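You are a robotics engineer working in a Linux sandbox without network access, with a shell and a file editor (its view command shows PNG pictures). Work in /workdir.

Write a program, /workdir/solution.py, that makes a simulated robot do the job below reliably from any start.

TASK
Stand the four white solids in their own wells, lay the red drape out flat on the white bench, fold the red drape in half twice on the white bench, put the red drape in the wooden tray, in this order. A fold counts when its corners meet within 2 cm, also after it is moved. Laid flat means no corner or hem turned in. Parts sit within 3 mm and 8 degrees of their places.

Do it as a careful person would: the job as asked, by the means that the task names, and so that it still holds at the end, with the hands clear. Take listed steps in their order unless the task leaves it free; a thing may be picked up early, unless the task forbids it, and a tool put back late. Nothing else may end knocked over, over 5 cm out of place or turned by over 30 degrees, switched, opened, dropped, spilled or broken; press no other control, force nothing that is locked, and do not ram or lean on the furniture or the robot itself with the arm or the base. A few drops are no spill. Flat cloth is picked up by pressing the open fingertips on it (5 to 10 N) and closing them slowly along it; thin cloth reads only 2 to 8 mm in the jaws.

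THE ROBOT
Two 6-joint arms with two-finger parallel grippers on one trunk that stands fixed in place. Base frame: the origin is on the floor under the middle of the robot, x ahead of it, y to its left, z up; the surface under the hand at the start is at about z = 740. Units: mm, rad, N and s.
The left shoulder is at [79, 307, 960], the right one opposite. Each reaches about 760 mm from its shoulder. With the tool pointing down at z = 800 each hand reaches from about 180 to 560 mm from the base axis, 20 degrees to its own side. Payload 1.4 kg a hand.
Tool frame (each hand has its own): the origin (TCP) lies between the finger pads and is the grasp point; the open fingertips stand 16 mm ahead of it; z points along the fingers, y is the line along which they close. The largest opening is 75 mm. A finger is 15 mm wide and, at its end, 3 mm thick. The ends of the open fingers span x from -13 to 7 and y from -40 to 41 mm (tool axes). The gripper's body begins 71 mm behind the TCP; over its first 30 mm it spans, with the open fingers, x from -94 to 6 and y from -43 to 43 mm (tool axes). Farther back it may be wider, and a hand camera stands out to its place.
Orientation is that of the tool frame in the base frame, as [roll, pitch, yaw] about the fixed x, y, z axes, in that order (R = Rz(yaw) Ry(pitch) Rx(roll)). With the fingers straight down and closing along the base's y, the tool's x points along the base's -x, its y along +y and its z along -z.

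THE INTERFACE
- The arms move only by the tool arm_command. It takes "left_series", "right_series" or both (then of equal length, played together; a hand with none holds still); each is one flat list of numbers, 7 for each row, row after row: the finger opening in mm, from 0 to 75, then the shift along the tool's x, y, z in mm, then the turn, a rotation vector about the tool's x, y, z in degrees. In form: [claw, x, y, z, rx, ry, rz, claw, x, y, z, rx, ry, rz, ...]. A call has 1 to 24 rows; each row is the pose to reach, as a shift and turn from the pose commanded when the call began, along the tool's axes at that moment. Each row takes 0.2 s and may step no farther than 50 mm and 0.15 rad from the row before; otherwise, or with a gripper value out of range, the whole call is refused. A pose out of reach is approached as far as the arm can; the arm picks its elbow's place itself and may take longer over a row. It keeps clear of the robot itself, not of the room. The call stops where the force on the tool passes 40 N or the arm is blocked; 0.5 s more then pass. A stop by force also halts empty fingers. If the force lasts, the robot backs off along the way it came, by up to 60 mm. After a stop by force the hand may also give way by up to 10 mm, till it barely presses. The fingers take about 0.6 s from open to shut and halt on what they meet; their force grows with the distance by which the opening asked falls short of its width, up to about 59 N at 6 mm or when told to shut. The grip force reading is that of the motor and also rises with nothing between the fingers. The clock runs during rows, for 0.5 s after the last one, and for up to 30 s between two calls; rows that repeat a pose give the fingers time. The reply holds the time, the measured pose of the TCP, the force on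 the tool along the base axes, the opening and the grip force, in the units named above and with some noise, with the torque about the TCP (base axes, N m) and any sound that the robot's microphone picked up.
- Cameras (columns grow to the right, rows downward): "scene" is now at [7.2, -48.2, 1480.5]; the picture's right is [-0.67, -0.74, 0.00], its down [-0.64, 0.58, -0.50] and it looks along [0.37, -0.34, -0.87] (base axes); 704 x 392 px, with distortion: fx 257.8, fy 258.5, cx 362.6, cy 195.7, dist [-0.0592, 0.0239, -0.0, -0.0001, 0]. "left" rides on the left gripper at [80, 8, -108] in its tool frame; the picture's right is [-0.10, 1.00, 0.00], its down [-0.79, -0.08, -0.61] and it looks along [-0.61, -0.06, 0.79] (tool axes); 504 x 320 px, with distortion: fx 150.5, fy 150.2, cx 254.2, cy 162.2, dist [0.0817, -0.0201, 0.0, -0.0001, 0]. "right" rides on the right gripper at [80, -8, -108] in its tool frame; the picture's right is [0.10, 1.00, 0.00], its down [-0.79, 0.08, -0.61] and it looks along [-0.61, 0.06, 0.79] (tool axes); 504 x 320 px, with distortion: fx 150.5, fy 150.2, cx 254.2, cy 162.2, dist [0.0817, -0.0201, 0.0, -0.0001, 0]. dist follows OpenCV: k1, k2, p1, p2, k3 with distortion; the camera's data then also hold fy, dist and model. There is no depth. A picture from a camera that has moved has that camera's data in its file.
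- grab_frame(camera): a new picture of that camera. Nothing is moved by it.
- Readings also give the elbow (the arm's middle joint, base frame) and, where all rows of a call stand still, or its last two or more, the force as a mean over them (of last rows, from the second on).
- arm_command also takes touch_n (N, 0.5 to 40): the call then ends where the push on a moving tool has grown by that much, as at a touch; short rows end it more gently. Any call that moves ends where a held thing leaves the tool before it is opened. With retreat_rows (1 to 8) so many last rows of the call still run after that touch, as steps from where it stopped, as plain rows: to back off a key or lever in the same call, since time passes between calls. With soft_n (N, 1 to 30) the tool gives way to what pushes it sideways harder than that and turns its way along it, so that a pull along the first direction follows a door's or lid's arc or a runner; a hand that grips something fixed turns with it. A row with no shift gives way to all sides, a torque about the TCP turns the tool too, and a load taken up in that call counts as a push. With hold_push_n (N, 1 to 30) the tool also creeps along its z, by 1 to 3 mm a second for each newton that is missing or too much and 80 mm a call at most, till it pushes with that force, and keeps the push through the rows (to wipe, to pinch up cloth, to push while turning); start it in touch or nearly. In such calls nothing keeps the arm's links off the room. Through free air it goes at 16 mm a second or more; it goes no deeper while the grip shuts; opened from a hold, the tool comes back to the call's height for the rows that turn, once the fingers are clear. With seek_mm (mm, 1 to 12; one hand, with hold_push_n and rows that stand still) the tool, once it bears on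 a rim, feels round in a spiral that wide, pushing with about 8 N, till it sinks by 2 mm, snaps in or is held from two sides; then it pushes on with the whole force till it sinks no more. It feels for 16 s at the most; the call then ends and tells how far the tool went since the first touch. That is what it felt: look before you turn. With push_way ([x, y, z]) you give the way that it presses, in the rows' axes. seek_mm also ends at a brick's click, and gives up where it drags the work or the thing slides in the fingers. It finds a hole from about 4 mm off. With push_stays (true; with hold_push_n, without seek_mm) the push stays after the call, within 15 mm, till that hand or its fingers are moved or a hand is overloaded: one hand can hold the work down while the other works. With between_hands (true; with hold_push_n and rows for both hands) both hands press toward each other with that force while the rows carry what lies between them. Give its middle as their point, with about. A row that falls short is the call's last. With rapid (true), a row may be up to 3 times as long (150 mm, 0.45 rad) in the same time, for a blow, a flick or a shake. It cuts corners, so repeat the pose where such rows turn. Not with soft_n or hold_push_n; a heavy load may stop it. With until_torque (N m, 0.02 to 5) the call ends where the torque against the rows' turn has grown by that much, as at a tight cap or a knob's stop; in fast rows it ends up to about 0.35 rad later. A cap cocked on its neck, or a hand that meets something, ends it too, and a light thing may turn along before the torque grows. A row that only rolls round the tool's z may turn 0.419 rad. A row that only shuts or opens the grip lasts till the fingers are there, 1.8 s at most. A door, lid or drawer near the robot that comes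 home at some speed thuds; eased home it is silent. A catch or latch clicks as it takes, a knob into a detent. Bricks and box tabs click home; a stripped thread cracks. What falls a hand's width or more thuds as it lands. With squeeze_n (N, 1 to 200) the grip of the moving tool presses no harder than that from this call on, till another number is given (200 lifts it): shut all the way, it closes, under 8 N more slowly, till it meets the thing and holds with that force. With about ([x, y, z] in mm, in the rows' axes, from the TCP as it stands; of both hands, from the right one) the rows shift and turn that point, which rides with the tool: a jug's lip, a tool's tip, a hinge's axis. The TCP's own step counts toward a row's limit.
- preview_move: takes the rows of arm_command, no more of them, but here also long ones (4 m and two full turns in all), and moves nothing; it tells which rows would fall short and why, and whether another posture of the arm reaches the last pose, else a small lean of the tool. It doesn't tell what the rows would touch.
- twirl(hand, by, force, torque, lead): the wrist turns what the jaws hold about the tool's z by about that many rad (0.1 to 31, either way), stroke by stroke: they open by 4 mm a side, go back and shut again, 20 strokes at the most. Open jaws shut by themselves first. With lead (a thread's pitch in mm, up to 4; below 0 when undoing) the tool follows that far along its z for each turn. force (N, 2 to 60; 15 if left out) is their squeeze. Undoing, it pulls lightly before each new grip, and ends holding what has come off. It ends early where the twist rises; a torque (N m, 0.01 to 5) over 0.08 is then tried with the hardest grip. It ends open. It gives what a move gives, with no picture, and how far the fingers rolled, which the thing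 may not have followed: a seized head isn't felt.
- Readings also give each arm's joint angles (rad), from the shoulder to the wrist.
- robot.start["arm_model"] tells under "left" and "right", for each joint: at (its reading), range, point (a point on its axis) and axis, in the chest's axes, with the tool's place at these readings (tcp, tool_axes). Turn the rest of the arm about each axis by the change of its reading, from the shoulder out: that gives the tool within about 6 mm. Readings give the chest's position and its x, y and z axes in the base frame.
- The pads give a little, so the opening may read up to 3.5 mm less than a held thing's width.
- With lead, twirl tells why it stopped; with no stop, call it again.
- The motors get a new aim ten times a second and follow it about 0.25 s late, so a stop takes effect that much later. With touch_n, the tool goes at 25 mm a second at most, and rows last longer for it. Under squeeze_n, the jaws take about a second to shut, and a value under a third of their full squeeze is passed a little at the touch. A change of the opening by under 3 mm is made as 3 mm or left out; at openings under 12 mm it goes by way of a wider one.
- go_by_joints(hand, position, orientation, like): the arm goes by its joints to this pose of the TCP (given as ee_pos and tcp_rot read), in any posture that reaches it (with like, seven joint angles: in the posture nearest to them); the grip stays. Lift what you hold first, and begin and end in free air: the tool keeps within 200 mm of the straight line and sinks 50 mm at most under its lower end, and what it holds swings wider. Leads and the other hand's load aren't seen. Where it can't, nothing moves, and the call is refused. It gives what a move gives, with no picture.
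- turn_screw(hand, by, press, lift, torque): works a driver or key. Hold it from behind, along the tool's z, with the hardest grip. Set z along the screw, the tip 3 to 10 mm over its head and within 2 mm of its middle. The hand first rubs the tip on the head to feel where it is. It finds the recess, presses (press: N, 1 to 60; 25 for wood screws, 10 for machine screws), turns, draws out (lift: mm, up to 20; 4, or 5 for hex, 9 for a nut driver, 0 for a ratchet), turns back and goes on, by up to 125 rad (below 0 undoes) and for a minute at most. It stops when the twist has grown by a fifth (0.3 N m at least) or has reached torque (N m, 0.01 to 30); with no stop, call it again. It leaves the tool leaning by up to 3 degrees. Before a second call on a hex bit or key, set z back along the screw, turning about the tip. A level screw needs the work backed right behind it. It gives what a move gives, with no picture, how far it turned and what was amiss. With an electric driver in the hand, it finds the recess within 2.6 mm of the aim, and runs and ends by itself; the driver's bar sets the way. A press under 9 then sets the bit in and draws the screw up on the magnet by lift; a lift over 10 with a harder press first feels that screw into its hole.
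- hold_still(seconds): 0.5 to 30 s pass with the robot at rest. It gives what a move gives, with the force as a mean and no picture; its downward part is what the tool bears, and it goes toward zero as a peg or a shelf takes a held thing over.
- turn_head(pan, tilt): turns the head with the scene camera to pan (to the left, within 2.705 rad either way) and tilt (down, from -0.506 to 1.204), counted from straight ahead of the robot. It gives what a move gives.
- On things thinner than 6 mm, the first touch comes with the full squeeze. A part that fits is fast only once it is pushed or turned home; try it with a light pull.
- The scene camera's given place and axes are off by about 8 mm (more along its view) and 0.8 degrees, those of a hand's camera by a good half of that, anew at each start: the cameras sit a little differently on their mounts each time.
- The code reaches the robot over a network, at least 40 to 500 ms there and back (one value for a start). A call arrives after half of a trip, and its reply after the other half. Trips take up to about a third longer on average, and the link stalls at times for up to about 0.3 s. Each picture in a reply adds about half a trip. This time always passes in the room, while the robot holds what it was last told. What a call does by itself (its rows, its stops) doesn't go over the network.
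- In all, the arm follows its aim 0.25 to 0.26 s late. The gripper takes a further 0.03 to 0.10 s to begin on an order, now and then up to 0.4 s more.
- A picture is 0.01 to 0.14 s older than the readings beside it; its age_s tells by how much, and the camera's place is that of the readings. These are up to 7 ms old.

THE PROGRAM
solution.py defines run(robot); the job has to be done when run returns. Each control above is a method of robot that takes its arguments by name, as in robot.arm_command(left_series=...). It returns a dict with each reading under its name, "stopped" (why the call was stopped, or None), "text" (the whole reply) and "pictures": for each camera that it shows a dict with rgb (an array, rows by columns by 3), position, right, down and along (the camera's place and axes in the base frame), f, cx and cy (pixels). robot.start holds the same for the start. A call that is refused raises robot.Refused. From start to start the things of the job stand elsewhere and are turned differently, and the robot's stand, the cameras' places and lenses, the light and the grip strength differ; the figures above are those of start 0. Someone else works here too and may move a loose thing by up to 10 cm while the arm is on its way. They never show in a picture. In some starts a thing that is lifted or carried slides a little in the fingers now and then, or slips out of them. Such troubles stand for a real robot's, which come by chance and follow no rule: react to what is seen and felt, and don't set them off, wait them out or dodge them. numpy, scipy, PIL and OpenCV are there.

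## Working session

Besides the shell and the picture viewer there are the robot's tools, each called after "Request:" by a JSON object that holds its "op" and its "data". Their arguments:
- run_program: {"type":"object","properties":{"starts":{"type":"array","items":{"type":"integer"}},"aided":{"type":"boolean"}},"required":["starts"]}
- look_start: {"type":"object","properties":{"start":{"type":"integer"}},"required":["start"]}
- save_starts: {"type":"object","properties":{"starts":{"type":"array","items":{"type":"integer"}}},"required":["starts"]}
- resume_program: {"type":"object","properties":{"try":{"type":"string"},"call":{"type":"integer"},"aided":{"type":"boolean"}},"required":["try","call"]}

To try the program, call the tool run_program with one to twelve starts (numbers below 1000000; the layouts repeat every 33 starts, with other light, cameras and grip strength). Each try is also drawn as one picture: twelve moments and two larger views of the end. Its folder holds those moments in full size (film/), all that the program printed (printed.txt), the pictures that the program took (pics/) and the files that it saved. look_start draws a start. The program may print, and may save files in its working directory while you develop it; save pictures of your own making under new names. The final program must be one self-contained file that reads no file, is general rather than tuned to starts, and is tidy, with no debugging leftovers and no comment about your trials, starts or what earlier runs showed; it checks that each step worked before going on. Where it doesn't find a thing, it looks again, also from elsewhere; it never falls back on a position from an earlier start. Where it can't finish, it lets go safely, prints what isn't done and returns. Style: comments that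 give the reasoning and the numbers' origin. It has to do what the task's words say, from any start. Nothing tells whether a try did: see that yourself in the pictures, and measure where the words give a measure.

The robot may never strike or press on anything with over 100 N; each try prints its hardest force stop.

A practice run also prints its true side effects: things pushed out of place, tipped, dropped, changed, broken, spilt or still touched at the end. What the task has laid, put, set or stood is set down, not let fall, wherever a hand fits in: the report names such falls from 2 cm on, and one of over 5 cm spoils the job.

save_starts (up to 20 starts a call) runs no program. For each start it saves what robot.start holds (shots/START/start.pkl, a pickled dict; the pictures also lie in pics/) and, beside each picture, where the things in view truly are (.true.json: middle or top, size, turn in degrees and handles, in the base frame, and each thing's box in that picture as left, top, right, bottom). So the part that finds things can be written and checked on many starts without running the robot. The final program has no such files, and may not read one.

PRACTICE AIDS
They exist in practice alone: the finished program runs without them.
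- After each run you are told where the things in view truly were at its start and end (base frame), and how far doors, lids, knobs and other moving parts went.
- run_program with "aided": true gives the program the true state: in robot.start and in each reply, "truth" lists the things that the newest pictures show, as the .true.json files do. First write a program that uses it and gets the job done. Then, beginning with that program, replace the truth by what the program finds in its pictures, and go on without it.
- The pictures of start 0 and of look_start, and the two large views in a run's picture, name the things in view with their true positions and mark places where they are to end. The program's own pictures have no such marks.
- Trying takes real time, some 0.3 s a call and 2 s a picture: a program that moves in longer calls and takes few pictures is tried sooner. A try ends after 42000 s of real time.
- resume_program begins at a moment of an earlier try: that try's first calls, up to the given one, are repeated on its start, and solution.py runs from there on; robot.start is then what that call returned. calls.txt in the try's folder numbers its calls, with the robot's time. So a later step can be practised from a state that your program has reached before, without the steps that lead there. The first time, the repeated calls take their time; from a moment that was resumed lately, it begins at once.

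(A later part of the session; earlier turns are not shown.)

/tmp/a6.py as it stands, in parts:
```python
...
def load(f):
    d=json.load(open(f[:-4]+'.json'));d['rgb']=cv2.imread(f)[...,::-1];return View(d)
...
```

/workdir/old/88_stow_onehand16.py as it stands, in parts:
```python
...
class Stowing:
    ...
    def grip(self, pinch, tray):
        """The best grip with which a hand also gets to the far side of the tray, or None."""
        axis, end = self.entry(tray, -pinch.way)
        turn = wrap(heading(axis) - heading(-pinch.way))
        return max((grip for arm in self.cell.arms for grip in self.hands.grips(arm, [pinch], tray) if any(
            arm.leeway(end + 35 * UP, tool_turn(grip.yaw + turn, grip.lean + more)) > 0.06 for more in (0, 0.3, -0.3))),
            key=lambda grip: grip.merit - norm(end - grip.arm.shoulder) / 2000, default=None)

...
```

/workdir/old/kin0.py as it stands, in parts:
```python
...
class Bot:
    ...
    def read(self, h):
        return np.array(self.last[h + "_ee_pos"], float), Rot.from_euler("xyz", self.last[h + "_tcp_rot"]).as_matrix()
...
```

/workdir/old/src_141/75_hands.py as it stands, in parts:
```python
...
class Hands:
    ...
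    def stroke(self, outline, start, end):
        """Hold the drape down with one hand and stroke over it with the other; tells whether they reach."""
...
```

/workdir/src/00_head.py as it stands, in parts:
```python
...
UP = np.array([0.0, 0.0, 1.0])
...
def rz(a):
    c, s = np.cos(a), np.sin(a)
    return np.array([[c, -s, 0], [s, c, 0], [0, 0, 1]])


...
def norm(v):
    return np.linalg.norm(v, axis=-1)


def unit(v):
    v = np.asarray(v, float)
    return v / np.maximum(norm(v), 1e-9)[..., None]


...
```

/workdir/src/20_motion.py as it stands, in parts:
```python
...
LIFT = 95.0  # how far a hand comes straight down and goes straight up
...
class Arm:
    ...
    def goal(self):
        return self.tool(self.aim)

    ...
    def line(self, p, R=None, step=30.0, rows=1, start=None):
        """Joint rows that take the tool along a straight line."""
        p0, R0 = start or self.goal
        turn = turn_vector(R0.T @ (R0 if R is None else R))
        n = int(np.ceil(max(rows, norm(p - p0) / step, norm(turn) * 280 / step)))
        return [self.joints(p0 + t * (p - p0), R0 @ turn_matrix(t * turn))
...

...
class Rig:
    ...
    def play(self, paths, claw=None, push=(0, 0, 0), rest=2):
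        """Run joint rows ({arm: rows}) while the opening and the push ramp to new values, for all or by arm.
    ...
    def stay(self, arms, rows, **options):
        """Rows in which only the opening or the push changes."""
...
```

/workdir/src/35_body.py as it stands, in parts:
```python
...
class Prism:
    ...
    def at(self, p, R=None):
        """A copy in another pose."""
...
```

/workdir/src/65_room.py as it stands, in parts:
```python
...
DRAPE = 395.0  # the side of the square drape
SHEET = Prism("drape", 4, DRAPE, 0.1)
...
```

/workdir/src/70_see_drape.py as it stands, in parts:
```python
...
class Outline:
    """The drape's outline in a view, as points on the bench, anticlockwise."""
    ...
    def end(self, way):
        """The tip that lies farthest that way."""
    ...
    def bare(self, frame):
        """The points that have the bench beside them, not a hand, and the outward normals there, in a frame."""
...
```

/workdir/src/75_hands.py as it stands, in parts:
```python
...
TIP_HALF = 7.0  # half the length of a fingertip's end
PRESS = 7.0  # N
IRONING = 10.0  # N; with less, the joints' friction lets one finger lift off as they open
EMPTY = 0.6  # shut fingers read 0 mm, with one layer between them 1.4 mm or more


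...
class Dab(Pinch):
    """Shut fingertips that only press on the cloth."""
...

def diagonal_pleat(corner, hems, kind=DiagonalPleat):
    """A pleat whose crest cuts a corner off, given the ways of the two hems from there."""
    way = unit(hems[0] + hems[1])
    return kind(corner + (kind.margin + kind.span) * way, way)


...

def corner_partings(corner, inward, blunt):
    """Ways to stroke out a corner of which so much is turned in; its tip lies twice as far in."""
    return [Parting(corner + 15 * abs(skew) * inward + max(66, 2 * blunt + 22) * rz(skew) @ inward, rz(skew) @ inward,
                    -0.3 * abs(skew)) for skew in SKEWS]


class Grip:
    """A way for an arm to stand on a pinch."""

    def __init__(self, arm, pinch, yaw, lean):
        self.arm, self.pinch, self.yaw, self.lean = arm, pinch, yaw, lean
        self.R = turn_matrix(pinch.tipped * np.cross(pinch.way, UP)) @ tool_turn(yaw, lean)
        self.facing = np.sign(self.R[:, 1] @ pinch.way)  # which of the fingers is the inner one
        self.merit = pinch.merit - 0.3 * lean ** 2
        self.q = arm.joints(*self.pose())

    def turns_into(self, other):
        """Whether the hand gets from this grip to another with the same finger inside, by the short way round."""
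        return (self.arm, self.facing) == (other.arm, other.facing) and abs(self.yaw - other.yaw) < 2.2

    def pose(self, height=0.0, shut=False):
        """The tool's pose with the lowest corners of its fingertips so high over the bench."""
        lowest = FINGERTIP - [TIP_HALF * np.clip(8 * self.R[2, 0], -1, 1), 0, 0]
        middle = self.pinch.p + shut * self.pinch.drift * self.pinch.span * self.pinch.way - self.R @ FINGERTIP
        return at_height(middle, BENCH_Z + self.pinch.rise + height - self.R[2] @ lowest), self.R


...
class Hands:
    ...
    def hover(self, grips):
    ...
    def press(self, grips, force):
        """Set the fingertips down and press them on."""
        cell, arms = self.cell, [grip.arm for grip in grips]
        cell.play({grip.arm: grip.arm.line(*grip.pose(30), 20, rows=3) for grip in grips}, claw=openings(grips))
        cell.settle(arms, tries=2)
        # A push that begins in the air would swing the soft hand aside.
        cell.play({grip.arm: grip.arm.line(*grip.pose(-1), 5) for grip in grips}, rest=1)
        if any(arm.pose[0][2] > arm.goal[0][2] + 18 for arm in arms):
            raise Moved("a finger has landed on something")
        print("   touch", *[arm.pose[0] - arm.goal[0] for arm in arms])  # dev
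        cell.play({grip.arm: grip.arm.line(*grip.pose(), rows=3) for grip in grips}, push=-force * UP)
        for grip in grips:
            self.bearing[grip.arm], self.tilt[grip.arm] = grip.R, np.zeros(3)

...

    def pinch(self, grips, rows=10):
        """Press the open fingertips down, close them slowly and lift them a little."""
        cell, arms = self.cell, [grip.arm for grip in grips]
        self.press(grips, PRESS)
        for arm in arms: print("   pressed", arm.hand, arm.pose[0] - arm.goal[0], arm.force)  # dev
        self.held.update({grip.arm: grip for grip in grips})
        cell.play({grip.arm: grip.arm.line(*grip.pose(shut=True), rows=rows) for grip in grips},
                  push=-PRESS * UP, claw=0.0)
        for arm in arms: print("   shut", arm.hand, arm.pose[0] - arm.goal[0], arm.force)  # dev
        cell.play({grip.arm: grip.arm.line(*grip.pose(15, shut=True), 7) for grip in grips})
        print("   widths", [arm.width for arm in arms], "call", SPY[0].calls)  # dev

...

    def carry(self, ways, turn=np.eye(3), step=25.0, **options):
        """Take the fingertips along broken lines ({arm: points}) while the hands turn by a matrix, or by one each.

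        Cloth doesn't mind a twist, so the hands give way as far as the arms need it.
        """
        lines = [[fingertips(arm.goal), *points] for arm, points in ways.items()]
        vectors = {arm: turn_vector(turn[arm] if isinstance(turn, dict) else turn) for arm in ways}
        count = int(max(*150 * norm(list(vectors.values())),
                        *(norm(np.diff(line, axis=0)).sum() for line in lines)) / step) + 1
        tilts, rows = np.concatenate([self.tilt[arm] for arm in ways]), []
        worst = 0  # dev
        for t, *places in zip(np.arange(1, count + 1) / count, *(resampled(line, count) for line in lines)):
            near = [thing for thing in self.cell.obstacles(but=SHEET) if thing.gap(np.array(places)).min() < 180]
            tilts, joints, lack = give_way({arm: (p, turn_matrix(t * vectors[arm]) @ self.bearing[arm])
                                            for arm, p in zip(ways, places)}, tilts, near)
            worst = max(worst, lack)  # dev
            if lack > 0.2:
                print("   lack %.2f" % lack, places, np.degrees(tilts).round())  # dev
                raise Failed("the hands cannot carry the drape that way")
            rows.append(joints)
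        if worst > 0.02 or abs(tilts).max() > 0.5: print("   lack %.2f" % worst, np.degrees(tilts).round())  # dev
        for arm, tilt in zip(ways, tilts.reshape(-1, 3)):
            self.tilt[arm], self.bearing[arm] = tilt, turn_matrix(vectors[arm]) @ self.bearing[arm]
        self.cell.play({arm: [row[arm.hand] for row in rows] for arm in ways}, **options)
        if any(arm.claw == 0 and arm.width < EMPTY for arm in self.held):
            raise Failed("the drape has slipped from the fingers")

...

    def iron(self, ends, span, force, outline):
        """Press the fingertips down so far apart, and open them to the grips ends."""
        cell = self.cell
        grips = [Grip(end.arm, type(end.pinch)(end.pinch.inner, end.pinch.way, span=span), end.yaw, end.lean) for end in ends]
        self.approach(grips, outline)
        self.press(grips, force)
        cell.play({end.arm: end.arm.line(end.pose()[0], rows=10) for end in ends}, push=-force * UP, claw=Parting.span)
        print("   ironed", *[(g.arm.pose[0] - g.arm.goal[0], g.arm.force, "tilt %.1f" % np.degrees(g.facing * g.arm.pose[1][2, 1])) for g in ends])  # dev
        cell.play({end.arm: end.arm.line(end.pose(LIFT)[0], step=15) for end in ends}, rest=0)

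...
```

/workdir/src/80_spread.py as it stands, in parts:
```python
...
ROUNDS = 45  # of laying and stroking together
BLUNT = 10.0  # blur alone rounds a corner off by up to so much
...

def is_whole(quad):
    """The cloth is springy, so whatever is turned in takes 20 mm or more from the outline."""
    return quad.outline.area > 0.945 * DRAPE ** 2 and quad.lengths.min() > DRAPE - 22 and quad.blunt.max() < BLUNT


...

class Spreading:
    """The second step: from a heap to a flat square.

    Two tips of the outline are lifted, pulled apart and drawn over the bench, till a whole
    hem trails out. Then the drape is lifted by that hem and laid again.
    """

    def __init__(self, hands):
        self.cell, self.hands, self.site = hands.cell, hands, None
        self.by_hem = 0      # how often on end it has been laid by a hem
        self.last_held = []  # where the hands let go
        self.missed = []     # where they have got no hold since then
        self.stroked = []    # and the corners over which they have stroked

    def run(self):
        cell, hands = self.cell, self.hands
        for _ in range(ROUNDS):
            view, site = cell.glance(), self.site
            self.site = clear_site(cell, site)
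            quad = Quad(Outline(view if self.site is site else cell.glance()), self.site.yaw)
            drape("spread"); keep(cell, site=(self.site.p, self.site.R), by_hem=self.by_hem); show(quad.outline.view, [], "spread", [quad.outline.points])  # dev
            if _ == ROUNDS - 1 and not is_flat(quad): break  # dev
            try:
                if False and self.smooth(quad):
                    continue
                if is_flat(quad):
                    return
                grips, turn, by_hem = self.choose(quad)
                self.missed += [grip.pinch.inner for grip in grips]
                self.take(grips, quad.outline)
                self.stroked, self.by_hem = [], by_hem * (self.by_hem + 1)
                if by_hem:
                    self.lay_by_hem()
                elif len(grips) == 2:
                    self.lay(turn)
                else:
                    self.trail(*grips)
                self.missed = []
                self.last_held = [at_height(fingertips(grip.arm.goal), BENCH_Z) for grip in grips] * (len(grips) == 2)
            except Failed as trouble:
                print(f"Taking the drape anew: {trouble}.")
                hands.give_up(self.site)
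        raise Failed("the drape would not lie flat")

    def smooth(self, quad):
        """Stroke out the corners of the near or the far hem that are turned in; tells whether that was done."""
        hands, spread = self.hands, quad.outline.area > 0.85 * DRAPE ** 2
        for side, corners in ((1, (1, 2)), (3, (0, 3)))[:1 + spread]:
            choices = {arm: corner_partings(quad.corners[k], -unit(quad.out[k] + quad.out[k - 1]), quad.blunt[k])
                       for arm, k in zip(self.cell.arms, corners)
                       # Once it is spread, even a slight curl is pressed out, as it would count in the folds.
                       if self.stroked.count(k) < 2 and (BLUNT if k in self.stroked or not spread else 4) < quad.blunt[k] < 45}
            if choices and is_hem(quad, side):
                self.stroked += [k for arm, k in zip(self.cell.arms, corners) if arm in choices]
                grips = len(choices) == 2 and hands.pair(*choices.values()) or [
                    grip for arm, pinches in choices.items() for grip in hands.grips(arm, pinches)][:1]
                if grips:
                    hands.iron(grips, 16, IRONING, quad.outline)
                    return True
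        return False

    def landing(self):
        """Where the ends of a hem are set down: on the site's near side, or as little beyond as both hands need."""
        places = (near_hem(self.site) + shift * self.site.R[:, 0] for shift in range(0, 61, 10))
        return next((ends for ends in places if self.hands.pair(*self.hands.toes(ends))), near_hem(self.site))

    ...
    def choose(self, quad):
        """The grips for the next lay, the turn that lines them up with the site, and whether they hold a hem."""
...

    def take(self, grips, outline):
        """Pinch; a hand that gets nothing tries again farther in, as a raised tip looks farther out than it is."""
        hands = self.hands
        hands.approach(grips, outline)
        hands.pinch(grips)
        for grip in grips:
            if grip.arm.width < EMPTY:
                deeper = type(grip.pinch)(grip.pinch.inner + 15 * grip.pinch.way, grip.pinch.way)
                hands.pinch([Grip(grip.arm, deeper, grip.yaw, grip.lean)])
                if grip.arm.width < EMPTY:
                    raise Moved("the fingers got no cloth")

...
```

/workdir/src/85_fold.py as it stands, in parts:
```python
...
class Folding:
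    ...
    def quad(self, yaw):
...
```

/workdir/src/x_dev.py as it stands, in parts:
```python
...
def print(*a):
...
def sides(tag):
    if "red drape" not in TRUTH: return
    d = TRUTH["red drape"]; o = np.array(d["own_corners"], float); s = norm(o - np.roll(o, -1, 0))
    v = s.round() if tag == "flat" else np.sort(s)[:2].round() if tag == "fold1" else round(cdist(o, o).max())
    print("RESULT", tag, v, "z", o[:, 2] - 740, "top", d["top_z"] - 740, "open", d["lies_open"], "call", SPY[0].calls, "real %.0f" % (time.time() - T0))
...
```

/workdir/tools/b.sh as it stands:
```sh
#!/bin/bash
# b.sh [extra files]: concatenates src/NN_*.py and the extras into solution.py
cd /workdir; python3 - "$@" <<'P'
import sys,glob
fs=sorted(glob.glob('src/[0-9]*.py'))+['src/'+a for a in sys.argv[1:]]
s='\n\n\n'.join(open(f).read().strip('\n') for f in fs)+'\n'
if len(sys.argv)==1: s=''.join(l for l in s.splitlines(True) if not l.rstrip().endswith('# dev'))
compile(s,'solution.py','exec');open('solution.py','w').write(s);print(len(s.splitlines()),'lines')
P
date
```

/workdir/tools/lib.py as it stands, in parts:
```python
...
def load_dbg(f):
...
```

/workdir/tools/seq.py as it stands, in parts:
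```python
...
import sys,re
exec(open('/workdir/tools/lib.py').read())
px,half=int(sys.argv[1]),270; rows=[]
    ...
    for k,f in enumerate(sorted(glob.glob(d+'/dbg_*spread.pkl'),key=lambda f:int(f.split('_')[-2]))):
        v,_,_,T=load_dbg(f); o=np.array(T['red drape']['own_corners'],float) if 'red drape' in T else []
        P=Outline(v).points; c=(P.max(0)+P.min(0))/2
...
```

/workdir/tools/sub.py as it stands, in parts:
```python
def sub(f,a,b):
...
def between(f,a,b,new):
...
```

```bash
cd /workdir; cp -r src old/src_147; cat tools/sub.py; cat > /tmp/e.py <<'E'
exec(open('/workdir/tools/sub.py').read())
H='75_hands.py'; S='80_spread.py'
sub(H,'''PRESS = 7.0  # N
IRONING = 10.0  # N; with less, the joints' friction lets one finger lift off as they open
''','''PRESS = 7.0  # N
FIRM = 10.0  # N; with less, the wrist's friction can keep one of two open fingers off the cloth
LIGHT = 4.0  # N; under this a fingertip slides over taut cloth, and gathers only the top layer
''')
between(H,'def corner_partings','class Grip:','')
sub(H,'''        cell.play({grip.arm: grip.arm.line(*grip.pose(), rows=3) for grip in grips}, push=-force * UP)
''','''        cell.play({grip.arm: grip.arm.line(*grip.pose(), rows=3) for grip in grips},
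                  push=dict(zip(arms, np.resize(force, (len(arms), 1)) * -UP)))
''')
sub(H,'''    def pinch(self, grips, rows=10):
        """Press the open fingertips down, close them slowly and lift them a little."""
        cell, arms = self.cell, [grip.arm for grip in grips]
        self.press(grips, PRESS)
''','''    def pinch(self, grips, force):
        """Press the open fingertips down, close them slowly and lift them a little.

        It takes the force only to start the pleat; at the end it would draw in more cloth than was meant.
        """
        cell, arms = self.cell, [grip.arm for grip in grips]
        self.press(grips, force)
''')
sub(H,'''        cell.play({grip.arm: grip.arm.line(*grip.pose(shut=True), rows=rows) for grip in grips},
                  push=-PRESS * UP, claw=0.0)
''','''        cell.play({grip.arm: grip.arm.line(*grip.pose(shut=True), rows=10) for grip in grips},
                  push=-0.65 * force * UP, claw=0.0)
''')
between(H,'    def take(self, grips, outline):','    def carry(','')
sub(H,'''    def iron(self, ends''','''    def stroke(self, pin, end, length):
        """Pin the cloth with one hand, and slide the other's fingertips so far straight away from there, to end."""
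        cell, way = self.cell, unit(end.pinch.p - pin.pinch.p)
        grips = [pin, Grip(end.arm, Dab(end.pinch.p - length * way, end.pinch.way), end.yaw, end.lean)]
        self.hover(grips)
        self.press(grips, (FIRM, LIGHT))
        cell.stay([end.arm], 1, push=LIGHT * (0.7 * way - UP), rest=0)
        cell.play({end.arm: end.arm.line(*end.pose(), step=12)}, push=end.arm.push)
        print("   stroked %.0f" % length, *[(g.arm.pose[0] - g.arm.goal[0], g.arm.force) for g in grips])  # dev
        cell.stay(cell.arms, 1, rest=0)
        cell.play({arm: arm.line(arm.goal[0] + LIFT * UP, step=24) for arm in cell.arms}, rest=0)

    def iron(self, ends''')
sub(H,'''def diagonal_pleat(''','''def dabs(place, way):
    """Ways to press shut fingertips on a place; they cover the most of a stroke along way if they close along it."""
    return [Dab(place, rz(turn) @ way, 0.1 * np.cos(2 * turn)) for turn in np.arange(4) * np.pi / 4]


def diagonal_pleat(''')
between(S,'def is_whole','class Spreading','''def is_spread(quad):
    """Whether all four hems lie out, whatever the corners look like."""
    return quad.outline.area > 0.82 * DRAPE ** 2 and abs(quad.lengths - DRAPE).max() < 50 and quad.waves.max() < 35


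def flaw(quad):
    """How far the drape is from flat; above 1, a ridge or a corner would spoil the folds."""
    diagonals = norm(quad.corners[:2] - quad.corners[2:])
    return max((DRAPE - quad.lengths.min()) / 12, abs(np.ptp(diagonals)) / 12, quad.blunt.max() / BLUNT, quad.waves.max() / 9)


''')
sub(S,'''        self.stroked = []    # and the corners over which they have stroked
''','''        self.smoothed = 0    # how often they have smoothed it since then
        self.tolerance = 1.0
''')
between(S,'            if _ == ROUNDS - 1 and','                self.missed += ','''            if _ == ROUNDS - 1 and flaw(quad) > self.tolerance: break  # dev
            try:
                if is_spread(quad):
                    print("   flaw %.2f" % flaw(quad), norm(quad.corners[:2] - quad.corners[2:])); sides("flat%d" % self.smoothed)  # dev
                    if self.smoothed and flaw(quad) < self.tolerance:
                        return
                    if self.smoothed < 3:
                        self.smooth(quad)
                        continue
                grips, turn, by_hem = self.choose(quad)
''')
sub(S,'self.stroked, self.by_hem = [], by_hem','self.smoothed, self.by_hem = 0, by_hem')
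between(S,'    def smooth(self, quad):','    def landing(self):','''    def smooth(self, quad):
        """Stroke along both diagonals, out over a corner. Any ridge crosses one of them, and is drawn flat."""
        self.smoothed += 1
        # The laying leaves most of the creases at the near corners.
        needs = quad.blunt + [0, 6, 6, 0]
        for corners in (1, 3), (2, 0):
            pinned, free = sorted(corners, key=needs.__getitem__)
            (pin_arm, arm), (corner, tip) = (self.cell.arms[k // 2] for k in (pinned, free)), quad.corners[[pinned, free]]
            way = unit(tip - corner)
            slack = np.clip(DRAPE * 2 ** 0.5 + 15 - norm(tip - corner), 15, 60)
            pins = self.hands.grips(pin_arm, dabs(corner + (35 + quad.blunt[pinned]) * way, way))
            for beyond in slack, slack - 20, -15:
                ends = self.hands.grips(arm, dabs(tip + beyond * way, way))
                if pins and ends:
                    # The tip of a corner that is turned in lies twice as far in as its fold.
                    self.hands.stroke(pins[0], ends[0], beyond + max(45, 2 * quad.blunt[free] + 18))
                    break

''')
sub(S,'''        hands.pinch(grips)
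''','''        hands.pinch(grips, FIRM)
''')
sub(S,'grip.yaw, grip.lean)])','grip.yaw, grip.lean)], FIRM)')
sub('x_dev.py','''v = s.round() if tag == "flat" else''','''v = np.append(s, norm(o[:2] - o[2:])).round() if "flat" in tag else''')
E
python3 /tmp/e.py; grep -n "IRONING\|is_flat\|is_hem\|hands.take\|is_whole" src/*.py; echo 'run="147_start0",call=170,do="s12"' > /tmp/variants; tools/b.sh x_dev.py x_job.py
```

```text
def sub(f,a,b):
    f='/workdir/src/'+f
    s=open(f).read(); assert s.count(a)==1,(f,a,s.count(a)); open(f,'w').write(s.replace(a,b))
def between(f,a,b,new):
    p='/workdir/src/'+f; s=open(p).read(); i=s.index(a); j=s.index(b,i) if b else len(s)
    open(p,'w').write(s[:i]+new+s[j:])
3218 lines
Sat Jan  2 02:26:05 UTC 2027
```

Request:
{"op": "resume_program", "data": {"try": "147_start0", "call": 170, "aided": true}}

```text
start 0: the program ran to its end; ended at 1236 s after 336 calls; force stops 0; side effects: drape tray was pushed out of place; drape is still touched; picture: runs/148_start0/film.png
truly, at the start (base frame, mm): wooden holder middle [661.0, -84.0, 752.0], turned -14.0 degrees; white cube middle [446.0, 107.0, 770.0], turned -65.0 degrees; white cylinder middle [517.0, 72.0, 783.0], turned -159.0 degrees; white six-sided prism middle [587.0, 165.0, 779.0], turned -21.0 degrees; white ball middle [507.0, 202.0, 774.0], turned -136.0 degrees; red drape middle [317.0, -185.0, 758.0], its own corners [[366.0, -192.0, 741.0], [332.0, -60.0, 741.0], [288.0, -206.0, 748.0], [332.0, -317.0, 741.0]], 23% lying open; white bench top [450.0, -252.0, 740.0], turned 45.0 degrees; parts board middle [504.0, 144.0, 747.0], turned -136.0 degrees; wooden tray middle [86.0, -474.0, 754.0], turned -145.0 degrees
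truly, at the end (base frame, mm): wooden holder middle [690.0, -8.0, 752.0], turned -15.0 degrees; white cube middle [446.0, 107.0, 770.0], turned -65.0 degrees; white cylinder middle [517.0, 72.0, 783.0], turned -159.0 degrees; white six-sided prism middle [587.0, 165.0, 779.0], turned -21.0 degrees; white ball middle [507.0, 202.0, 774.0], turned -136.0 degrees; red drape middle [222.0, -272.0, 985.0], its own corners [[237.0, -466.0, 1129.0], [222.0, -105.0, 1135.0], [184.0, -83.0, 812.0], [249.0, -453.0, 788.0]], 13% lying open
```

```bash
cd /workdir; cat > tools/l.sh <<'E'
#!/bin/bash
# l.sh N [pattern]: compact log lines of a run
cd /workdir; for d in runs/${1}_*; do echo "== $d"; grep -E "${2:-^T |RESULT|quad|flaw|stroked|misses|stretch|Error|anew|again|^  !|^real}" $d/log.txt | sed 's/\. / /g; s/\.\]/]/g; s/  */ /g; s/array//g; s/\[ /[/g; s/ \]/]/g; s/RESULT/R/' | cut -c1-175; done; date
E
chmod +x tools/l.sh; tools/l.sh 148
```

```text
== runs/148_start0
 quad [407.6 -293.5] len [376.2 388.8 376 388.3] blunt [3.9 3.2 8.4 1.6] waves [3.8 5.8 3.2 6.9] area 0.951
 flaw 1.58 [545.6 536]
R flat0 [371 391 373 394 542 540] z [1 2 1 1] top 16.0 open 0.96 call 171 real 978
 stroked 83 (([-2.4, -0.2, -2.5]), ([1.1, -1.7, 10])) (([5.9, 14 , 13.6]), ([6.6, -8.4, -2.7]))
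 stroked 73 (([2.2, 0.1, 0]), ([5.3, -4.1, 9.1])) (([3.6, -0.9, 0.4]), ([0.1, 6.2, 5.9]))
 quad [412.8 -286.8] len [394.5 400.7 343 390.6] blunt [16.9 3.3 11.9 0.3] waves [3.3 6.8 39.6 5.7] area 0.874
 stretch 310 294
T hang x 235,205,207,214 y 199,132,-131,-178 z 36,330,335,32 top 381 tip 208,147,361 w1.9 tip 208,-140,365 w1.9 
T set x 350,17,25,344 y 204,154,-161,-187 z 2,2,1,1 top 25 tip 36,139,5 w1.9 tip 31,-137,1 w1.9 
T opened x 331,-63,-55,330 y 201,194,-197,-190 z 2,3,1,1 top 8 tip -24,162,9 w57.7 tip -25,-159,3 w58.1 
 quad [417 -288.6] len [391.3 395 385 390.7] blunt [4.7 3 4.9 2.6] waves [1 2.8 5.3 2.9] area 0.976
 flaw 1.27 [559.8 544.5]
R flat0 [389 392 385 391 554 547] z [2 2 1 1] top 8.0 open 0.98 call 226 real 1452
 stroked 74 (([-2.9, -0.1, -2.5]), ([1.5, -1.4, 10.1])) (([13.3, 13.5, 28.3]), ([6.9, -8.6, -1.9]))
 quad [403.6 -265.5] len [382.7 396.6 391 395.8] blunt [4.7 3.1 3.8 3.9] waves [3.4 3.1 2.8 1.6] area 0.985
 flaw 1.02 [557 550.4]
R flat1 [381 392 391 394 551 551] z [2 2 1 1] top 11.0 open 0.99 call 241 real 1533
 stroked 68 (([-2.2, -1.1, -2.3]), ([3.8, -2.4, 10.9])) (([-3.4, 32.2, 35.5]), ([6.8, -6.8, -3.6]))
 stroked 62 (([1 , 0.8, 0.2]), ([2.4, -2 , 10.6])) (([-0.7, -1.8, 0.6]), ([1.4, 3.5, 3.3]))
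 quad [381.3 -282] len [373.5 386 357.7 376.5] blunt [6.8 3.4 1.8 1.9] waves [15.3 8.3 6.5 14] area 0.860
 flaw 3.51 [548.7 506.6]
R flat2 [369 378 381 377 554 509] z [1 2 1 1] top 19.0 open 0.88 call 267 real 1647
 stroked 30 (([1.6, 1.5, -1.8]), ([0 , -0.4, 10.9])) (([-10.6, 5.1, 4.6]), ([4.8, -4 , 3.5]))
 stroked 70 (([-2.2, -1.4, 0]), ([-5.7, 3.4, 10.3])) (([3.1, 5.8, 0.1]), ([0.6, 7.1, 7.2]))
 quad [371.3 -279.9] len [396.2 358.7 317.6 396.7] blunt [14 4.4 -1.3 1] waves [5.9 8.1 24.9 4.2] area 0.818
 stretch 357 342
 quad [442 -294] len [361.5 383.6 300.7 391.1] blunt [14.3 3.7 0.8 4.9] waves [2.9 11.6 5.4 8.7] area 0.846
 stretch 315 299
T hang x 232,203,199,126 y 171,128,-133,-174 z 42,332,314,72 top 375 tip 206,148,363 w1.9 tip 208,-142,366 w1.9 
T set x 322,16,17,224 y 167,158,-183,-184 z 2,2,2,1 top 39 tip 36,140,5 w1.9 tip 32,-141,1 w1.9 
T opened x 321,-61,-75,222 y 167,193,-204,-184 z 2,3,4,1 top 23 tip -23,158,9 w57.4 tip -24,-160,4 w57.4 
 quad [393.2 -298.8] len [387.7 400.7 344 366.6] blunt [11.9 2.2 10.4 6.9] waves [5 1.9 6.3 16.7] area 0.908
 stretch 355 322
 quad [423 -272.9] len [317 371.1 306 376.5] blunt [25.2 2.3 3.8 1.8] waves [14.4 11.2 2.3 16.6] area 0.759
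 stretch 307 280
T hang x 201,278,208,199 y -141,161,103,-115 z 12,60,328,351 top 402 tip 207,137,366 w1.9 tip 209,-136,373 w1.9 
T set x 323,321,13,12 y -161,161,146,-146 z 1,21,1,1 top 32 tip 39,129,6 w1.5 tip 32,-131,3 w1.9 
T opened x 277,292,-77,-54 y -164,167,191,-194 z 1,26,1,12 top 26 tip -22,152,9 w58.1 tip -22,-153,3 w57.7 
 quad [397.9 -282] len [352.2 389.7 372.6 380.2] blunt [13.6 3 2.1 4.7] waves [9.2 2.9 2.1 16.7] area 0.928
 flaw 3.57 [523.3 533.8]
R flat0 [331 368 384 336 504 496] z [1 25 1 10] top 25.0 open 0.92 call 399 real 2588
 stroked 65 (([-1.2, -1.1, -2.6]), ([4.5, -3.5, 10.6])) (([17.7, -5.5, 7.1]), ([5.4, -7 , -2.6]))
 stroked 76 (([-3.8, 2.3, -1.6]), ([2.4, -2.3, 6.9])) (([2.9, -3.5, 1.7]), ([-11.5, 4.5, 6.6]))
 quad [417.9 -247.3] len [369.9 370.6 364.3 379.9] blunt [17 0.8 7.4 4.2] waves [6.3 13 5.7 15.5] area 0.872
 flaw 5.17 [555.1 493]
R flat1 [347 374 363 345 482 527] z [1 18 1 4] top 18.0 open 0.87 call 425 real 2711
 stroked 105 (([-1.6, 0.9, -2.3]), ([3.9, -2.2, 10.7])) (([0 , 27.3, 28.6]), ([5.8, -5.9, -3.2]))
 quad [411.6 -227.6] len [382.9 391 370.7 381.6] blunt [15.8 3.6 0.9 5.9] waves [6.5 1.8 3.3 10.2] area 0.931
 flaw 2.02 [537.2 542]
R flat2 [354 381 386 355 526 516] z [1 20 1 5] top 20.0 open 0.93 call 440 real 2787
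 stroked 77 (([-3.2, 2.4, -2.1]), ([-3 , 1.5, 10.1])) (([-3.5, 0.6, 5.2]), ([6.6, -5.2, 2.6]))
 quad [399 -212.1] len [357.1 354.4 381.3 392.2] blunt [9.8 2.3 -1.8 14.6] waves [10.9 22.8 7.7 7.8] area 0.824
 flaw 7.77 [476 569.2]
R flat3 [367 371 349 385 563 474] z [1 15 1 5] top 20.0 open 0.83 call 455 real 2844
 stretch 453 437
T hang x 193,181,175,205 y 4,197,17,-191 z 110,339,153,344 top 386 tip 206,214,362 w1.9 tip 209,-207,361 w1.9 
T set x 243,13,109,17 y -16,205,74,-218 z 1,1,1,2 top 49 tip 37,202,14 w1.9 tip 31,-205,1 w1.9 
T opened x 236,-9,100,-56 y -47,216,56,-263 z 3,1,1,2 top 33 tip 9,212,12 w57.0 tip -25,-230,4 w57.7 
 quad [321.4 -276.6] len [89.6 503.1 435.1 379.7] blunt [28.6 1 61.6 3] waves [7.4 29.4 3.5 4.7] area 0.517
 stretch 345 329
 if time.time() - T0 > LIMIT: raise TimeoutError("dev limit")
TimeoutError: dev limit
real 3305 cpu 21
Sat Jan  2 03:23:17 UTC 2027
```

```bash
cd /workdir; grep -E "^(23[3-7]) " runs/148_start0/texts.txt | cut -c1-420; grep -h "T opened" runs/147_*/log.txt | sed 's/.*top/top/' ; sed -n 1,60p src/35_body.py
```

```text
233 arm_command {'stopped': None, 'text': "t: 582.0\nleft_ee_pos: [247.9, -113.8, 753.4]\nleft_tcp_rot: [-3.119, -0.483, 3.1]\nleft_contact_force: [-0.3, -2.6, 15.8]\nleft_wrist_torque: [-0.01, -0.02, 0.03]\nleft_width: 0.0\nleft_gripper_force: 45.6\nleft_joint angles: [0.937, 1.571, 0.0, 0.278, 1.593, 1.185, 0.843]\nleft_elbow: [228.1, 71.2, 960.0]\nright_ee_pos: [576.9, -453.7, 759.0]\nright_tcp_rot: [-3.138, -0.26
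234 arm_command {'stopped': None, 'text': "t: 583.9\nleft_ee_pos: [244.9, -109.1, 752.9]\nleft_tcp_rot: [-3.14, -0.501, 3.11]\nleft_contact_force: [-2.3, 0.4, 15.2]\nleft_mean force: [-1.78, -0.14, 15.14]\nleft_wrist_torque: [-0.18, 0.2, 0.12]\nleft_width: 0.0\nleft_gripper_force: 45.3\nleft_joint angles: [0.937, 1.553, 0.0, 0.321, 1.59, 1.182, 0.841]\nleft_elbow: [228.0, 71.2, 964.1]\nright_ee_pos: [574.9, -454.3, 7
235 arm_command {'stopped': None, 'text': "t: 585.0\nleft_ee_pos: [243.9, -109.3, 753.1]\nleft_tcp_rot: [-3.136, -0.501, 3.098]\nleft_contact_force: [-1.9, 0.5, 17.3]\nleft_wrist_torque: [-0.44, -0.08, 0.09]\nleft_width: 0.0\nleft_gripper_force: 45.3\nleft_joint angles: [0.939, 1.567, 0.0, 0.293, 1.606, 1.183, 0.834]\nleft_elbow: [228.0, 70.8, 960.9]\nright_ee_pos: [574.9, -454.4, 756.7]\nright_tcp_rot: [-3.135, -0.2
236 arm_command {'stopped': None, 'text': "t: 587.5\nleft_ee_pos: [228.6, -65.9, 781.8]\nleft_tcp_rot: [2.959, -0.435, 3.122]\nleft_contact_force: [6.9, -8.6, -1.9]\nleft_mean force: [6.35, -7.8, -2.44]\nleft_wrist_torque: [-0.05, 0.02, -0.03]\nleft_width: 0.0\nleft_gripper_force: 45.1\nleft_joint angles: [0.963, 1.253, 0.0, 0.812, 1.491, 1.34, 0.853]\nleft_elbow: [214.0, 78.2, 1042.2]\nright_ee_pos: [574.9, -454.4, 
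237 arm_command {'stopped': None, 'text': "t: 588.8\nleft_ee_pos: [229.4, -71.7, 791.2]\nleft_tcp_rot: [2.983, -0.433, 3.128]\nleft_contact_force: [1.9, -0.7, -3.0]\nleft_wrist_torque: [-0.06, -0.11, -0.06]\nleft_width: 0.0\nleft_gripper_force: 45.8\nleft_joint angles: [0.963, 1.232, 0.0, 0.808, 1.492, 1.325, 0.866]\nleft_elbow: [213.9, 79.0, 1048.1]\nright_ee_pos: [577.3, -453.4, 759.9]\nright_tcp_rot: [-3.136, -0.2
top 28 tip -23,147,9 w57.4 tip -24,-150,3 w57.7 
top 17 tip -26,146,2 w57.5 tip -17,-150,8 w57.5 
top 13 tip -26,151,2 w57.5 tip -17,-155,7 w57.8 
top 18 tip -24,150,5 w57.4 tip -24,-151,2 w58.1 
top 22 tip -22,157,3 w57.3 tip -17,-158,8 w57.6 
top 25 tip -1,143,6 w56.9 tip -26,-164,1 w57.3 
top 15 tip -18,145,6 w57.6 tip -24,-162,1 w57.5 
top 15 tip -26,157,2 w57.6 tip -21,-158,1 w57.8 
top 14 tip -25,162,2 w57.8 tip -21,-159,2 w57.7 
top 14 tip -24,142,3 w57.0 tip -22,-152,2 w57.4 
top 17 tip -25,136,2 w58.2 tip -23,-144,4 w57.6 
top 12 tip -26,153,2 w57.6 tip -21,-160,4 w57.6 
# -------------------------------------------------------------- rigid things

def polygon(sides, across):
    """Corners of a regular polygon; a hexagon has two on its x axis, a square none."""
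    angles = 2 * np.pi * (np.arange(sides) + (0.5 if sides == 4 else 0.0)) / sides
    return np.array([level(a) for a in angles]) * across / 2 / np.cos(np.pi / sides)


def rim(corners, count):
    """About count points round a level polygon, with its direction and outward normal there."""
    each = int(np.ceil(count / len(corners)))
    sides = np.roll(corners, -1, 0) - corners
    parts = 0.05 + 0.9 * (np.arange(each) + 0.5) / each
    points = (corners[:, None] + parts[:, None] * sides[:, None]).reshape(-1, 3)
    along = np.repeat(unit(sides), each, 0)
    return np.array([points, along, np.cross(along, UP)])


class Prism:
    """A prism round its own z axis, with its middle at p and turned by R."""

    def __init__(self, name, sides, across, height, top=0.0, detail=24, length=None):
        self.name, self.sides, self.across, self.height = name, sides, across, height
        self.round = sides > 6
        self.rest_z = BENCH_Z + top - height / 2
        self.p, self.R = self.rest_z * UP, np.eye(3)
        outline = polygon(sides, across) * [1, (length or across) / across, 1]
        self.corners = np.vstack([outline + s * height / 2 * UP for s in (1, -1)])
        middles, _, self.faces = rim(outline, sides)
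        self.depths = norm(middles)
        # Edge points, each with its direction and the normals of the faces that meet there.
        table = [(p + s * height / 2 * UP, along, out, s * UP)
                 for s in (1, -1) for p, along, out in zip(*rim(outline, detail))]
        rims = len(table)
        table += [(corner + t * height * UP, UP, self.faces[i], self.faces[i - 1])
                  for i, corner in enumerate(outline) for t in (-0.36, -0.12, 0.12, 0.36)]
        self.table = np.array(table).transpose(1, 0, 2)
        self.sharp = (np.arange(len(table)) < rims) | (not self.round)

    def at(self, p, R=None):
        """A copy in another pose."""
        other = copy.copy(self)
        other.p, other.R = np.asarray(p, float), self.R if R is None else R
        return other

    def place(self, points):
        return self.p + points @ self.R.T

    def within(self, p, R):
        """This pose counted in a frame; carried_by undoes it."""
        return self.at((self.p - p) @ R, R.T @ self.R)

    def carried_by(self, p, R):
        return self.at(p + R @ self.p, R @ self.R)

    def carrier(self, goal):
        """The pose of the frame that carries this to goal."""
        R = goal.R @ self.R.T
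        return goal.p - R @ self.p, R
```

```bash
cd /workdir; cat tools/lib.py; cat > /tmp/mid.py <<'E'
exec(open('/workdir/tools/lib.py').read())
import os
seen=set(); res=[]
for f in sorted(glob.glob('/workdir/runs/1[0-4][0-9]_*/dbg_*over.pkl')+glob.glob('/workdir/runs/0[89][0-9]_*/dbg_*over.pkl')):
    d=pickle.load(open(f,'rb'))
    if len(d['points'])<2 or 'red drape' not in d['truth']: continue
    a,b=np.array(d['points'][1])
    if abs(norm(a-b)-50)>5: continue
    o=np.array(d['truth']['red drape']['own_corners'],float); key=o.tobytes()
    if key in seen: continue
    seen.add(key)
    v,_,pts,T=load_dbg(f); p,way=(a+b)/2,unit(a-b); lat=np.cross(UP,way); lat*=np.sign(lat@(o.mean(0)-p))
    ox,oy=(o-p)@way,(o-p)@lat
    if abs(ox).min()<160: continue
    out=Outline(v); P,N=out.bare(SHEET.at(p,np.array([way,lat,UP]).T))
    r=[]
    for lo,hi in ((-5,40),(40,110)):
        e=[P[(s*N[:,0]>0.85)&(s*P[:,0]>150)&(P[:,1]>lo)&(P[:,1]<hi),0] for s in (1,-1)]
        r+=[np.median(x) if len(x)>4 else np.nan for x in e]
    near=oy<60
    tm=[ox[near&(ox>0)].max(),ox[near&(ox<0)].min()]
    print(f[14:-9].replace('dbg_',''),'n',near.sum(),'true',np.array(tm).round(),'mid %.1f'%np.mean(tm),'| cam',np.round(r),'mid %.1f %.1f'%(np.mean(r[:2]),np.mean(r[2:])), 'camside %d'%np.sign((v.p-p)@lat))
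    res.append((np.mean(tm),np.mean(r[:2]),np.mean(r[2:])))
res=np.array(res); print('rms scene %.1f hand %.1f %.1f'%(np.sqrt(np.nanmean(res[:,0]**2)),np.sqrt(np.nanmean((res[:,1]-res[:,0])**2)),np.sqrt(np.nanmean((res[:,2]-res[:,0])**2))))
E
python3 /tmp/mid.py 2>&1 | sed 's/\. / /g; s/\.\]/]/g; s/  */ /g' | tail -40
```

```text
"""Loads the src modules for offline work."""
import glob,pickle,sys,json,time
sys.path.insert(0,'/workdir/tools')
from mont import mont
for _f in sorted(glob.glob('/workdir/src/[0-9]*.py')): exec(compile(open(_f).read(),_f,'exec'))
np.set_printoptions(precision=2,suppress=True,linewidth=170)
def bgr(v,scale=1):
    im=(np.clip(v.colour[...,::-1]*215,0,255)).astype(np.uint8)
    return cv2.resize(im,None,fx=scale,fy=scale,interpolation=cv2.INTER_CUBIC) if scale!=1 else im.copy()
def dots(im,uv,scale=1,col=(0,255,0),r=1):
    for u in np.asarray(uv).reshape(-1,2):
        if abs(u).max()<5000: cv2.circle(im,tuple(int(round(16*((x+.5)*scale-.5))) for x in u),int(16*r),col,-1,cv2.LINE_AA,4)
    return im
def load_survey(f):
    st,out=pickle.load(open(f,'rb'))
    arms={h:Arm(h,st) for h in SIDE};cams={h:Camera(h,st,arms.get(h)) for h in ('scene','left','right')}
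    V=[];T={t['name']:t for t in st['truth']}
    for o in out:
        if o['cam'] in arms: arms[o['cam']].drag=o['drag'];arms[o['cam']].width=75
        V.append(View(cams[o['cam']],o['pic']));T.update(o['truth'])
    return V,T,arms,cams

SHAPES={s.name:s for s in (CUBE,HEXAGON,CYLINDER,BALL,HOLDER,TRAY,BOARD)}
def show(*a,**k): pass
def miss(*a): return ''
def load_dbg(f):
    d=pickle.load(open(f,'rb')); v=View.__new__(View); v.__dict__.update(d['view']); v.colour=v.colour.astype(np.float32); v.grey=v.colour.mean(2); v.bench=v.open&v.white&(v.grey>0.38)
    return v,[SHAPES[n].at(p,R) for n,p,R in d['things'] if n in SHAPES],d['points'],d['truth']
144_start13/151 n 2 true [ 197 -194] mid 1.2 | cam [ 191 -190 190 -185] mid 0.4 2.2 camside -1
144_start13/197 n 4 true [ 203 -205] mid -0.6 | cam [ 199 -183 nan nan] mid 8.3 nan camside -1
144_start5/151 n 2 true [ 195 -191] mid 1.9 | cam [ 191 -185 192 -181] mid 3.2 5.4 camside -1
144_start5/198 n 4 true [ 194 -198] mid -1.8 | cam [ 193 -193 nan nan] mid 0.0 nan camside -1
147_start0/176 n 2 true [ 194 -179] mid 7.4 | cam [ 189 -182 189 nan] mid 3.7 nan camside 1
147_start12/146 n 2 true [ 190 -190] mid 0.2 | cam [ 179 -182 178 -184] mid -1.9 -2.7 camside 1
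147_start12/189 n 4 true [ 192 -203] mid -5.4 | cam [ 196 -195 nan nan] mid 0.5 nan camside -1
147_start4/189 n 2 true [ 194 -194] mid -0.2 | cam [ 192 -196 192 -194] mid -1.8 -0.8 camside 1
147_start4/233 n 4 true [ 200 -199] mid 0.5 | cam [ 187 -193 nan nan] mid -2.9 nan camside -1
147_start8/130 n 2 true [ 196 -192] mid 1.9 | cam [ 197 -185 196 -182] mid 5.9 6.8 camside -1
147_start8/174 n 4 true [ 200 -194] mid 2.8 | cam [ 202 -190 nan nan] mid 6.0 nan camside -1
rms scene 3.1 hand 4.0 3.1
```

```bash
cd /workdir; grep -h -B1 "misses" runs/147_start{8,12,4,0}/log.txt runs/144_start{5,13}/log.txt | grep -v "^--" | sed 's/\. / /g; s/  */ /g' | paste - - ; sed -n '/def look/,/^$/p;/def glance/,/^$/p' src/*.py; sed -n '/^class View/,$p' src/30_view.py
```

```text
 touch [-0.3 1.5 2.2] [-0.4 0.2 1.4]	 misses [1.3 1.2]
 touch [-2.4 1.4 1.6] [0.9 0.2 1.8]	 misses [2.9 1.4]
 touch [ 0.7 -2.6 0.9] [-1.9 0.6 -0.5]	 misses [0.8 2.9]
 touch [ 1.7 -0.7 0.9] [-2.5 2.6 0.4]	 misses [-0.2 1.4]
 touch [-1.2 -1 1.3] [-0.8 -0.1 0.3]	 misses [2.3 2.4]
 touch [-2.1 -0.5 0.3] [ 1.3 -1.8 1.8]	 misses [1.5 1.6]
 touch [ 0.3 -3.3 5.5] [-1.9 1 0.6]	 misses [1.6 3.2]
 touch [-2.5 -1.7 0.8] [-0.6 -2.6 1.3]	 misses [3.6 1.5]
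 misses [-0.1 1.5]	 touch [-2.5 0.4 0.4] [1.3 1 2.6]
 misses [3.9 0.4]	 misses [-1.5 0.5]
 touch [-6.1 -1.7 1.9] [-1.5 0.8 -1.2]	 misses [6.7 2.5]
 misses [-2.8 2.5]	 touch [-2.7 -0.3 0.5] [-2.3 -0.4 -0.3]
 misses [3.8 3.7]	 misses [ 1.6 -0 ]
    def look(self, arm=None):
        """A view from an arm's hand, or from the head."""
        camera = self.cameras[arm]
        return View(camera, self.robot.grab_frame(camera=camera.name)["pictures"][camera.name])

    def glance(self):
        """A view from the head with the arms out of the way; notes what has been moved."""
        self.park(self.arms)
        view = self.look()
        for arm in self.arms:
            view.mask_arm(arm)
        self.heap = find_heap(view)
        for thing in (self.holder, self.tray):
            found = refind_wood(thing, view, [self.solids[name] for name in self.seated])
            if found and norm(found.p - thing.p) > 12:
                self.note_moved(thing, found)
        return view

class View:
    """A picture, balanced so that the bench is white, and where it was taken."""

    def __init__(self, camera, picture):
        self.camera, self.given = camera, given_place(picture)
        self.focal = np.float32([picture["f"], picture.get("fy", picture["f"])])
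        self.centre = np.float32([picture["cx"], picture["cy"]])
        self.k1, self.k2 = map(float, picture.get("dist", (0, 0))[:2])
        arm = camera.arm
        if arm:
            R = self.given[1] @ camera.mount[1].T
            p = self.given[0] - camera.bias - R @ camera.mount[0]
            self.q = inverse(arm.hand, p, R) - GEAR_PLAY * arm.drag
            self.width = arm.width
        self.locate()

        rgb = cv2.GaussianBlur(np.asarray(picture["rgb"], np.float32), (0, 0), 0.6)
        pixels = rgb[::4, ::4].reshape(-1, 3)
        pixels = pixels[pixels.max(1) < 250]  # clipped ones have lost their colour cast
        self.colour = rgb / np.median(pixels[pixels.min(1) >= np.percentile(pixels.min(1), 75)], 0)
        self.grey = self.colour.mean(2)
        r, g, b = np.log(cv2.GaussianBlur(self.colour, (0, 0), 0.7) + 0.04).transpose(2, 0, 1)
        # Log colour ratios: the holder and tray are yellower than floor, door and drape.
        self.wood = (r - b > 0.45) & (g - b > 0.22) & (r - g < 0.6)
        self.red = (r - g > 0.4) & (g - b < 0.2) & ~self.wood
        self.pale = self.wood | (r - b > 0.22) & (g - b > 0.42 * (r - b))  # glare leaves wood only its hue
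        self.blue = b - r > 0.25
        self.white = (abs(r - b) < 0.25) & (r - g < 0.2) & (self.grey > 0.2)
        self.mask_robot()
        self.bench = self.open & self.white & (self.grey > 0.38)  # shadows are lighter than that, the hands darker
        self.evidence = {}

    def locate(self):
        """Place the view by the present calibration."""
        arm = self.camera.arm
        if arm:
            p, R = self.tool = arm.tool(self.q + arm.offset)
            shift, turn = self.camera.corrected(*self.camera.mount)
            self.p, self.R = p + R @ shift, R @ turn
        else:
            self.p, self.R = self.camera.corrected(*self.given)

    def mask_robot(self):
        """Set self.open: 1 where neither the own hand nor the robot's plate is in the way."""
        hidden = np.zeros(self.grey.shape, np.uint8)
        if self.camera.arm:
            finger = np.vstack([FINGER, [[11, 21, -68], [-70, 0, -68], [-70, 21, -68]]]) + [0, self.width / 2, 0]
            body = np.array(list(itertools.product((-94, 10), (-50, 50), (-58, -100))))
            for part in (finger, finger * [1, -1, 1], body):
                fill_hull(hidden, self.project(self.tool[0] + part @ self.tool[1].T))
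        else:
            corners = np.array(list(itertools.product((-1, 1), repeat=3)))
            fill_hull(hidden, self.project(PLATE_CENTRE + corners * PLATE_HALF))
        hidden[[0, -1]] = hidden[:, [0, -1]] = 1
        self.open = 1 - cv2.dilate(hidden, disc(3))

    def mask_arm(self, arm):
        """Take an arm out of the open part of a scene view."""
        hidden, ring = np.zeros_like(self.open), np.array([level(angle) for angle in np.arange(8) * np.pi / 4])
        for centre, radius in zip(arm_balls(arm.hand, arm.q), LINK_RADII):
            fill_hull(hidden, self.project(centre + (radius + 15) * ring @ self.R.T))
        self.open &= 1 - hidden

    def stretch(self, x):
        r2 = np.minimum(x[..., :1] ** 2 + x[..., 1:] ** 2, 4.0)
        return 1 + r2 * (self.k1 + self.k2 * r2)

    def pixel(self, local):
        x = local[..., :2] / np.maximum(local[..., 2:], 1)
        return x * self.stretch(x) * self.focal + self.centre

    def project(self, points):
        return self.pixel((points - self.p) @ self.R)

    def on_plane(self, uv, z):
        x = bent = (np.asarray(uv, float) - self.centre) / self.focal
        for _ in range(12):
            x = bent / self.stretch(x)
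        ray = np.concatenate([x, np.ones_like(x[..., :1])], -1) @ self.R.T
        return self.p + ray * (z - self.p[2]) / np.minimum(ray[..., 2:], -1e-3)

    def normals(self, points, along, out):
        """Pixels of edge points, and there the picture's normals on the side of out."""
        uv, ahead, beside = self.project(np.array([points, points + along, points + out]))
        normal = unit((ahead - uv)[:, ::-1] * [1, -1])
        return uv, normal * np.where(((beside - uv) * normal).sum(1) < 0, -1, 1)[:, None]

    def seek_edges(self, uv, normal, contrast, reach):
        """Distance along each normal to the best edge within reach pixels, and its strength.

        contrast is the colour change expected along the normal; None takes any.
        """
        steps = np.arange(-reach - 1, reach + 1.01, 0.5)
        profile = sample(self.colour, uv[:, None] + steps[:, None] * normal[:, None])
        slope = profile[:, 2:] - profile[:, :-2]
        slope = norm(slope) / 3 ** 0.5 if contrast is None else slope @ contrast
        before, here, after, steps = slope[:, :-2], slope[:, 1:-1], slope[:, 2:], steps[2:-2]
        peaks = np.where((here >= before) & (here >= after), here, 0)
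        best = np.arange(len(uv)), np.argmax(peaks * np.exp(-(steps / reach) ** 2), 1)
        lean = (after - before)[best] / np.maximum((2 * here - before - after)[best], 1e-6)
        return steps[best[1]] + 0.25 * np.clip(lean, -1, 1), peaks[best]
```

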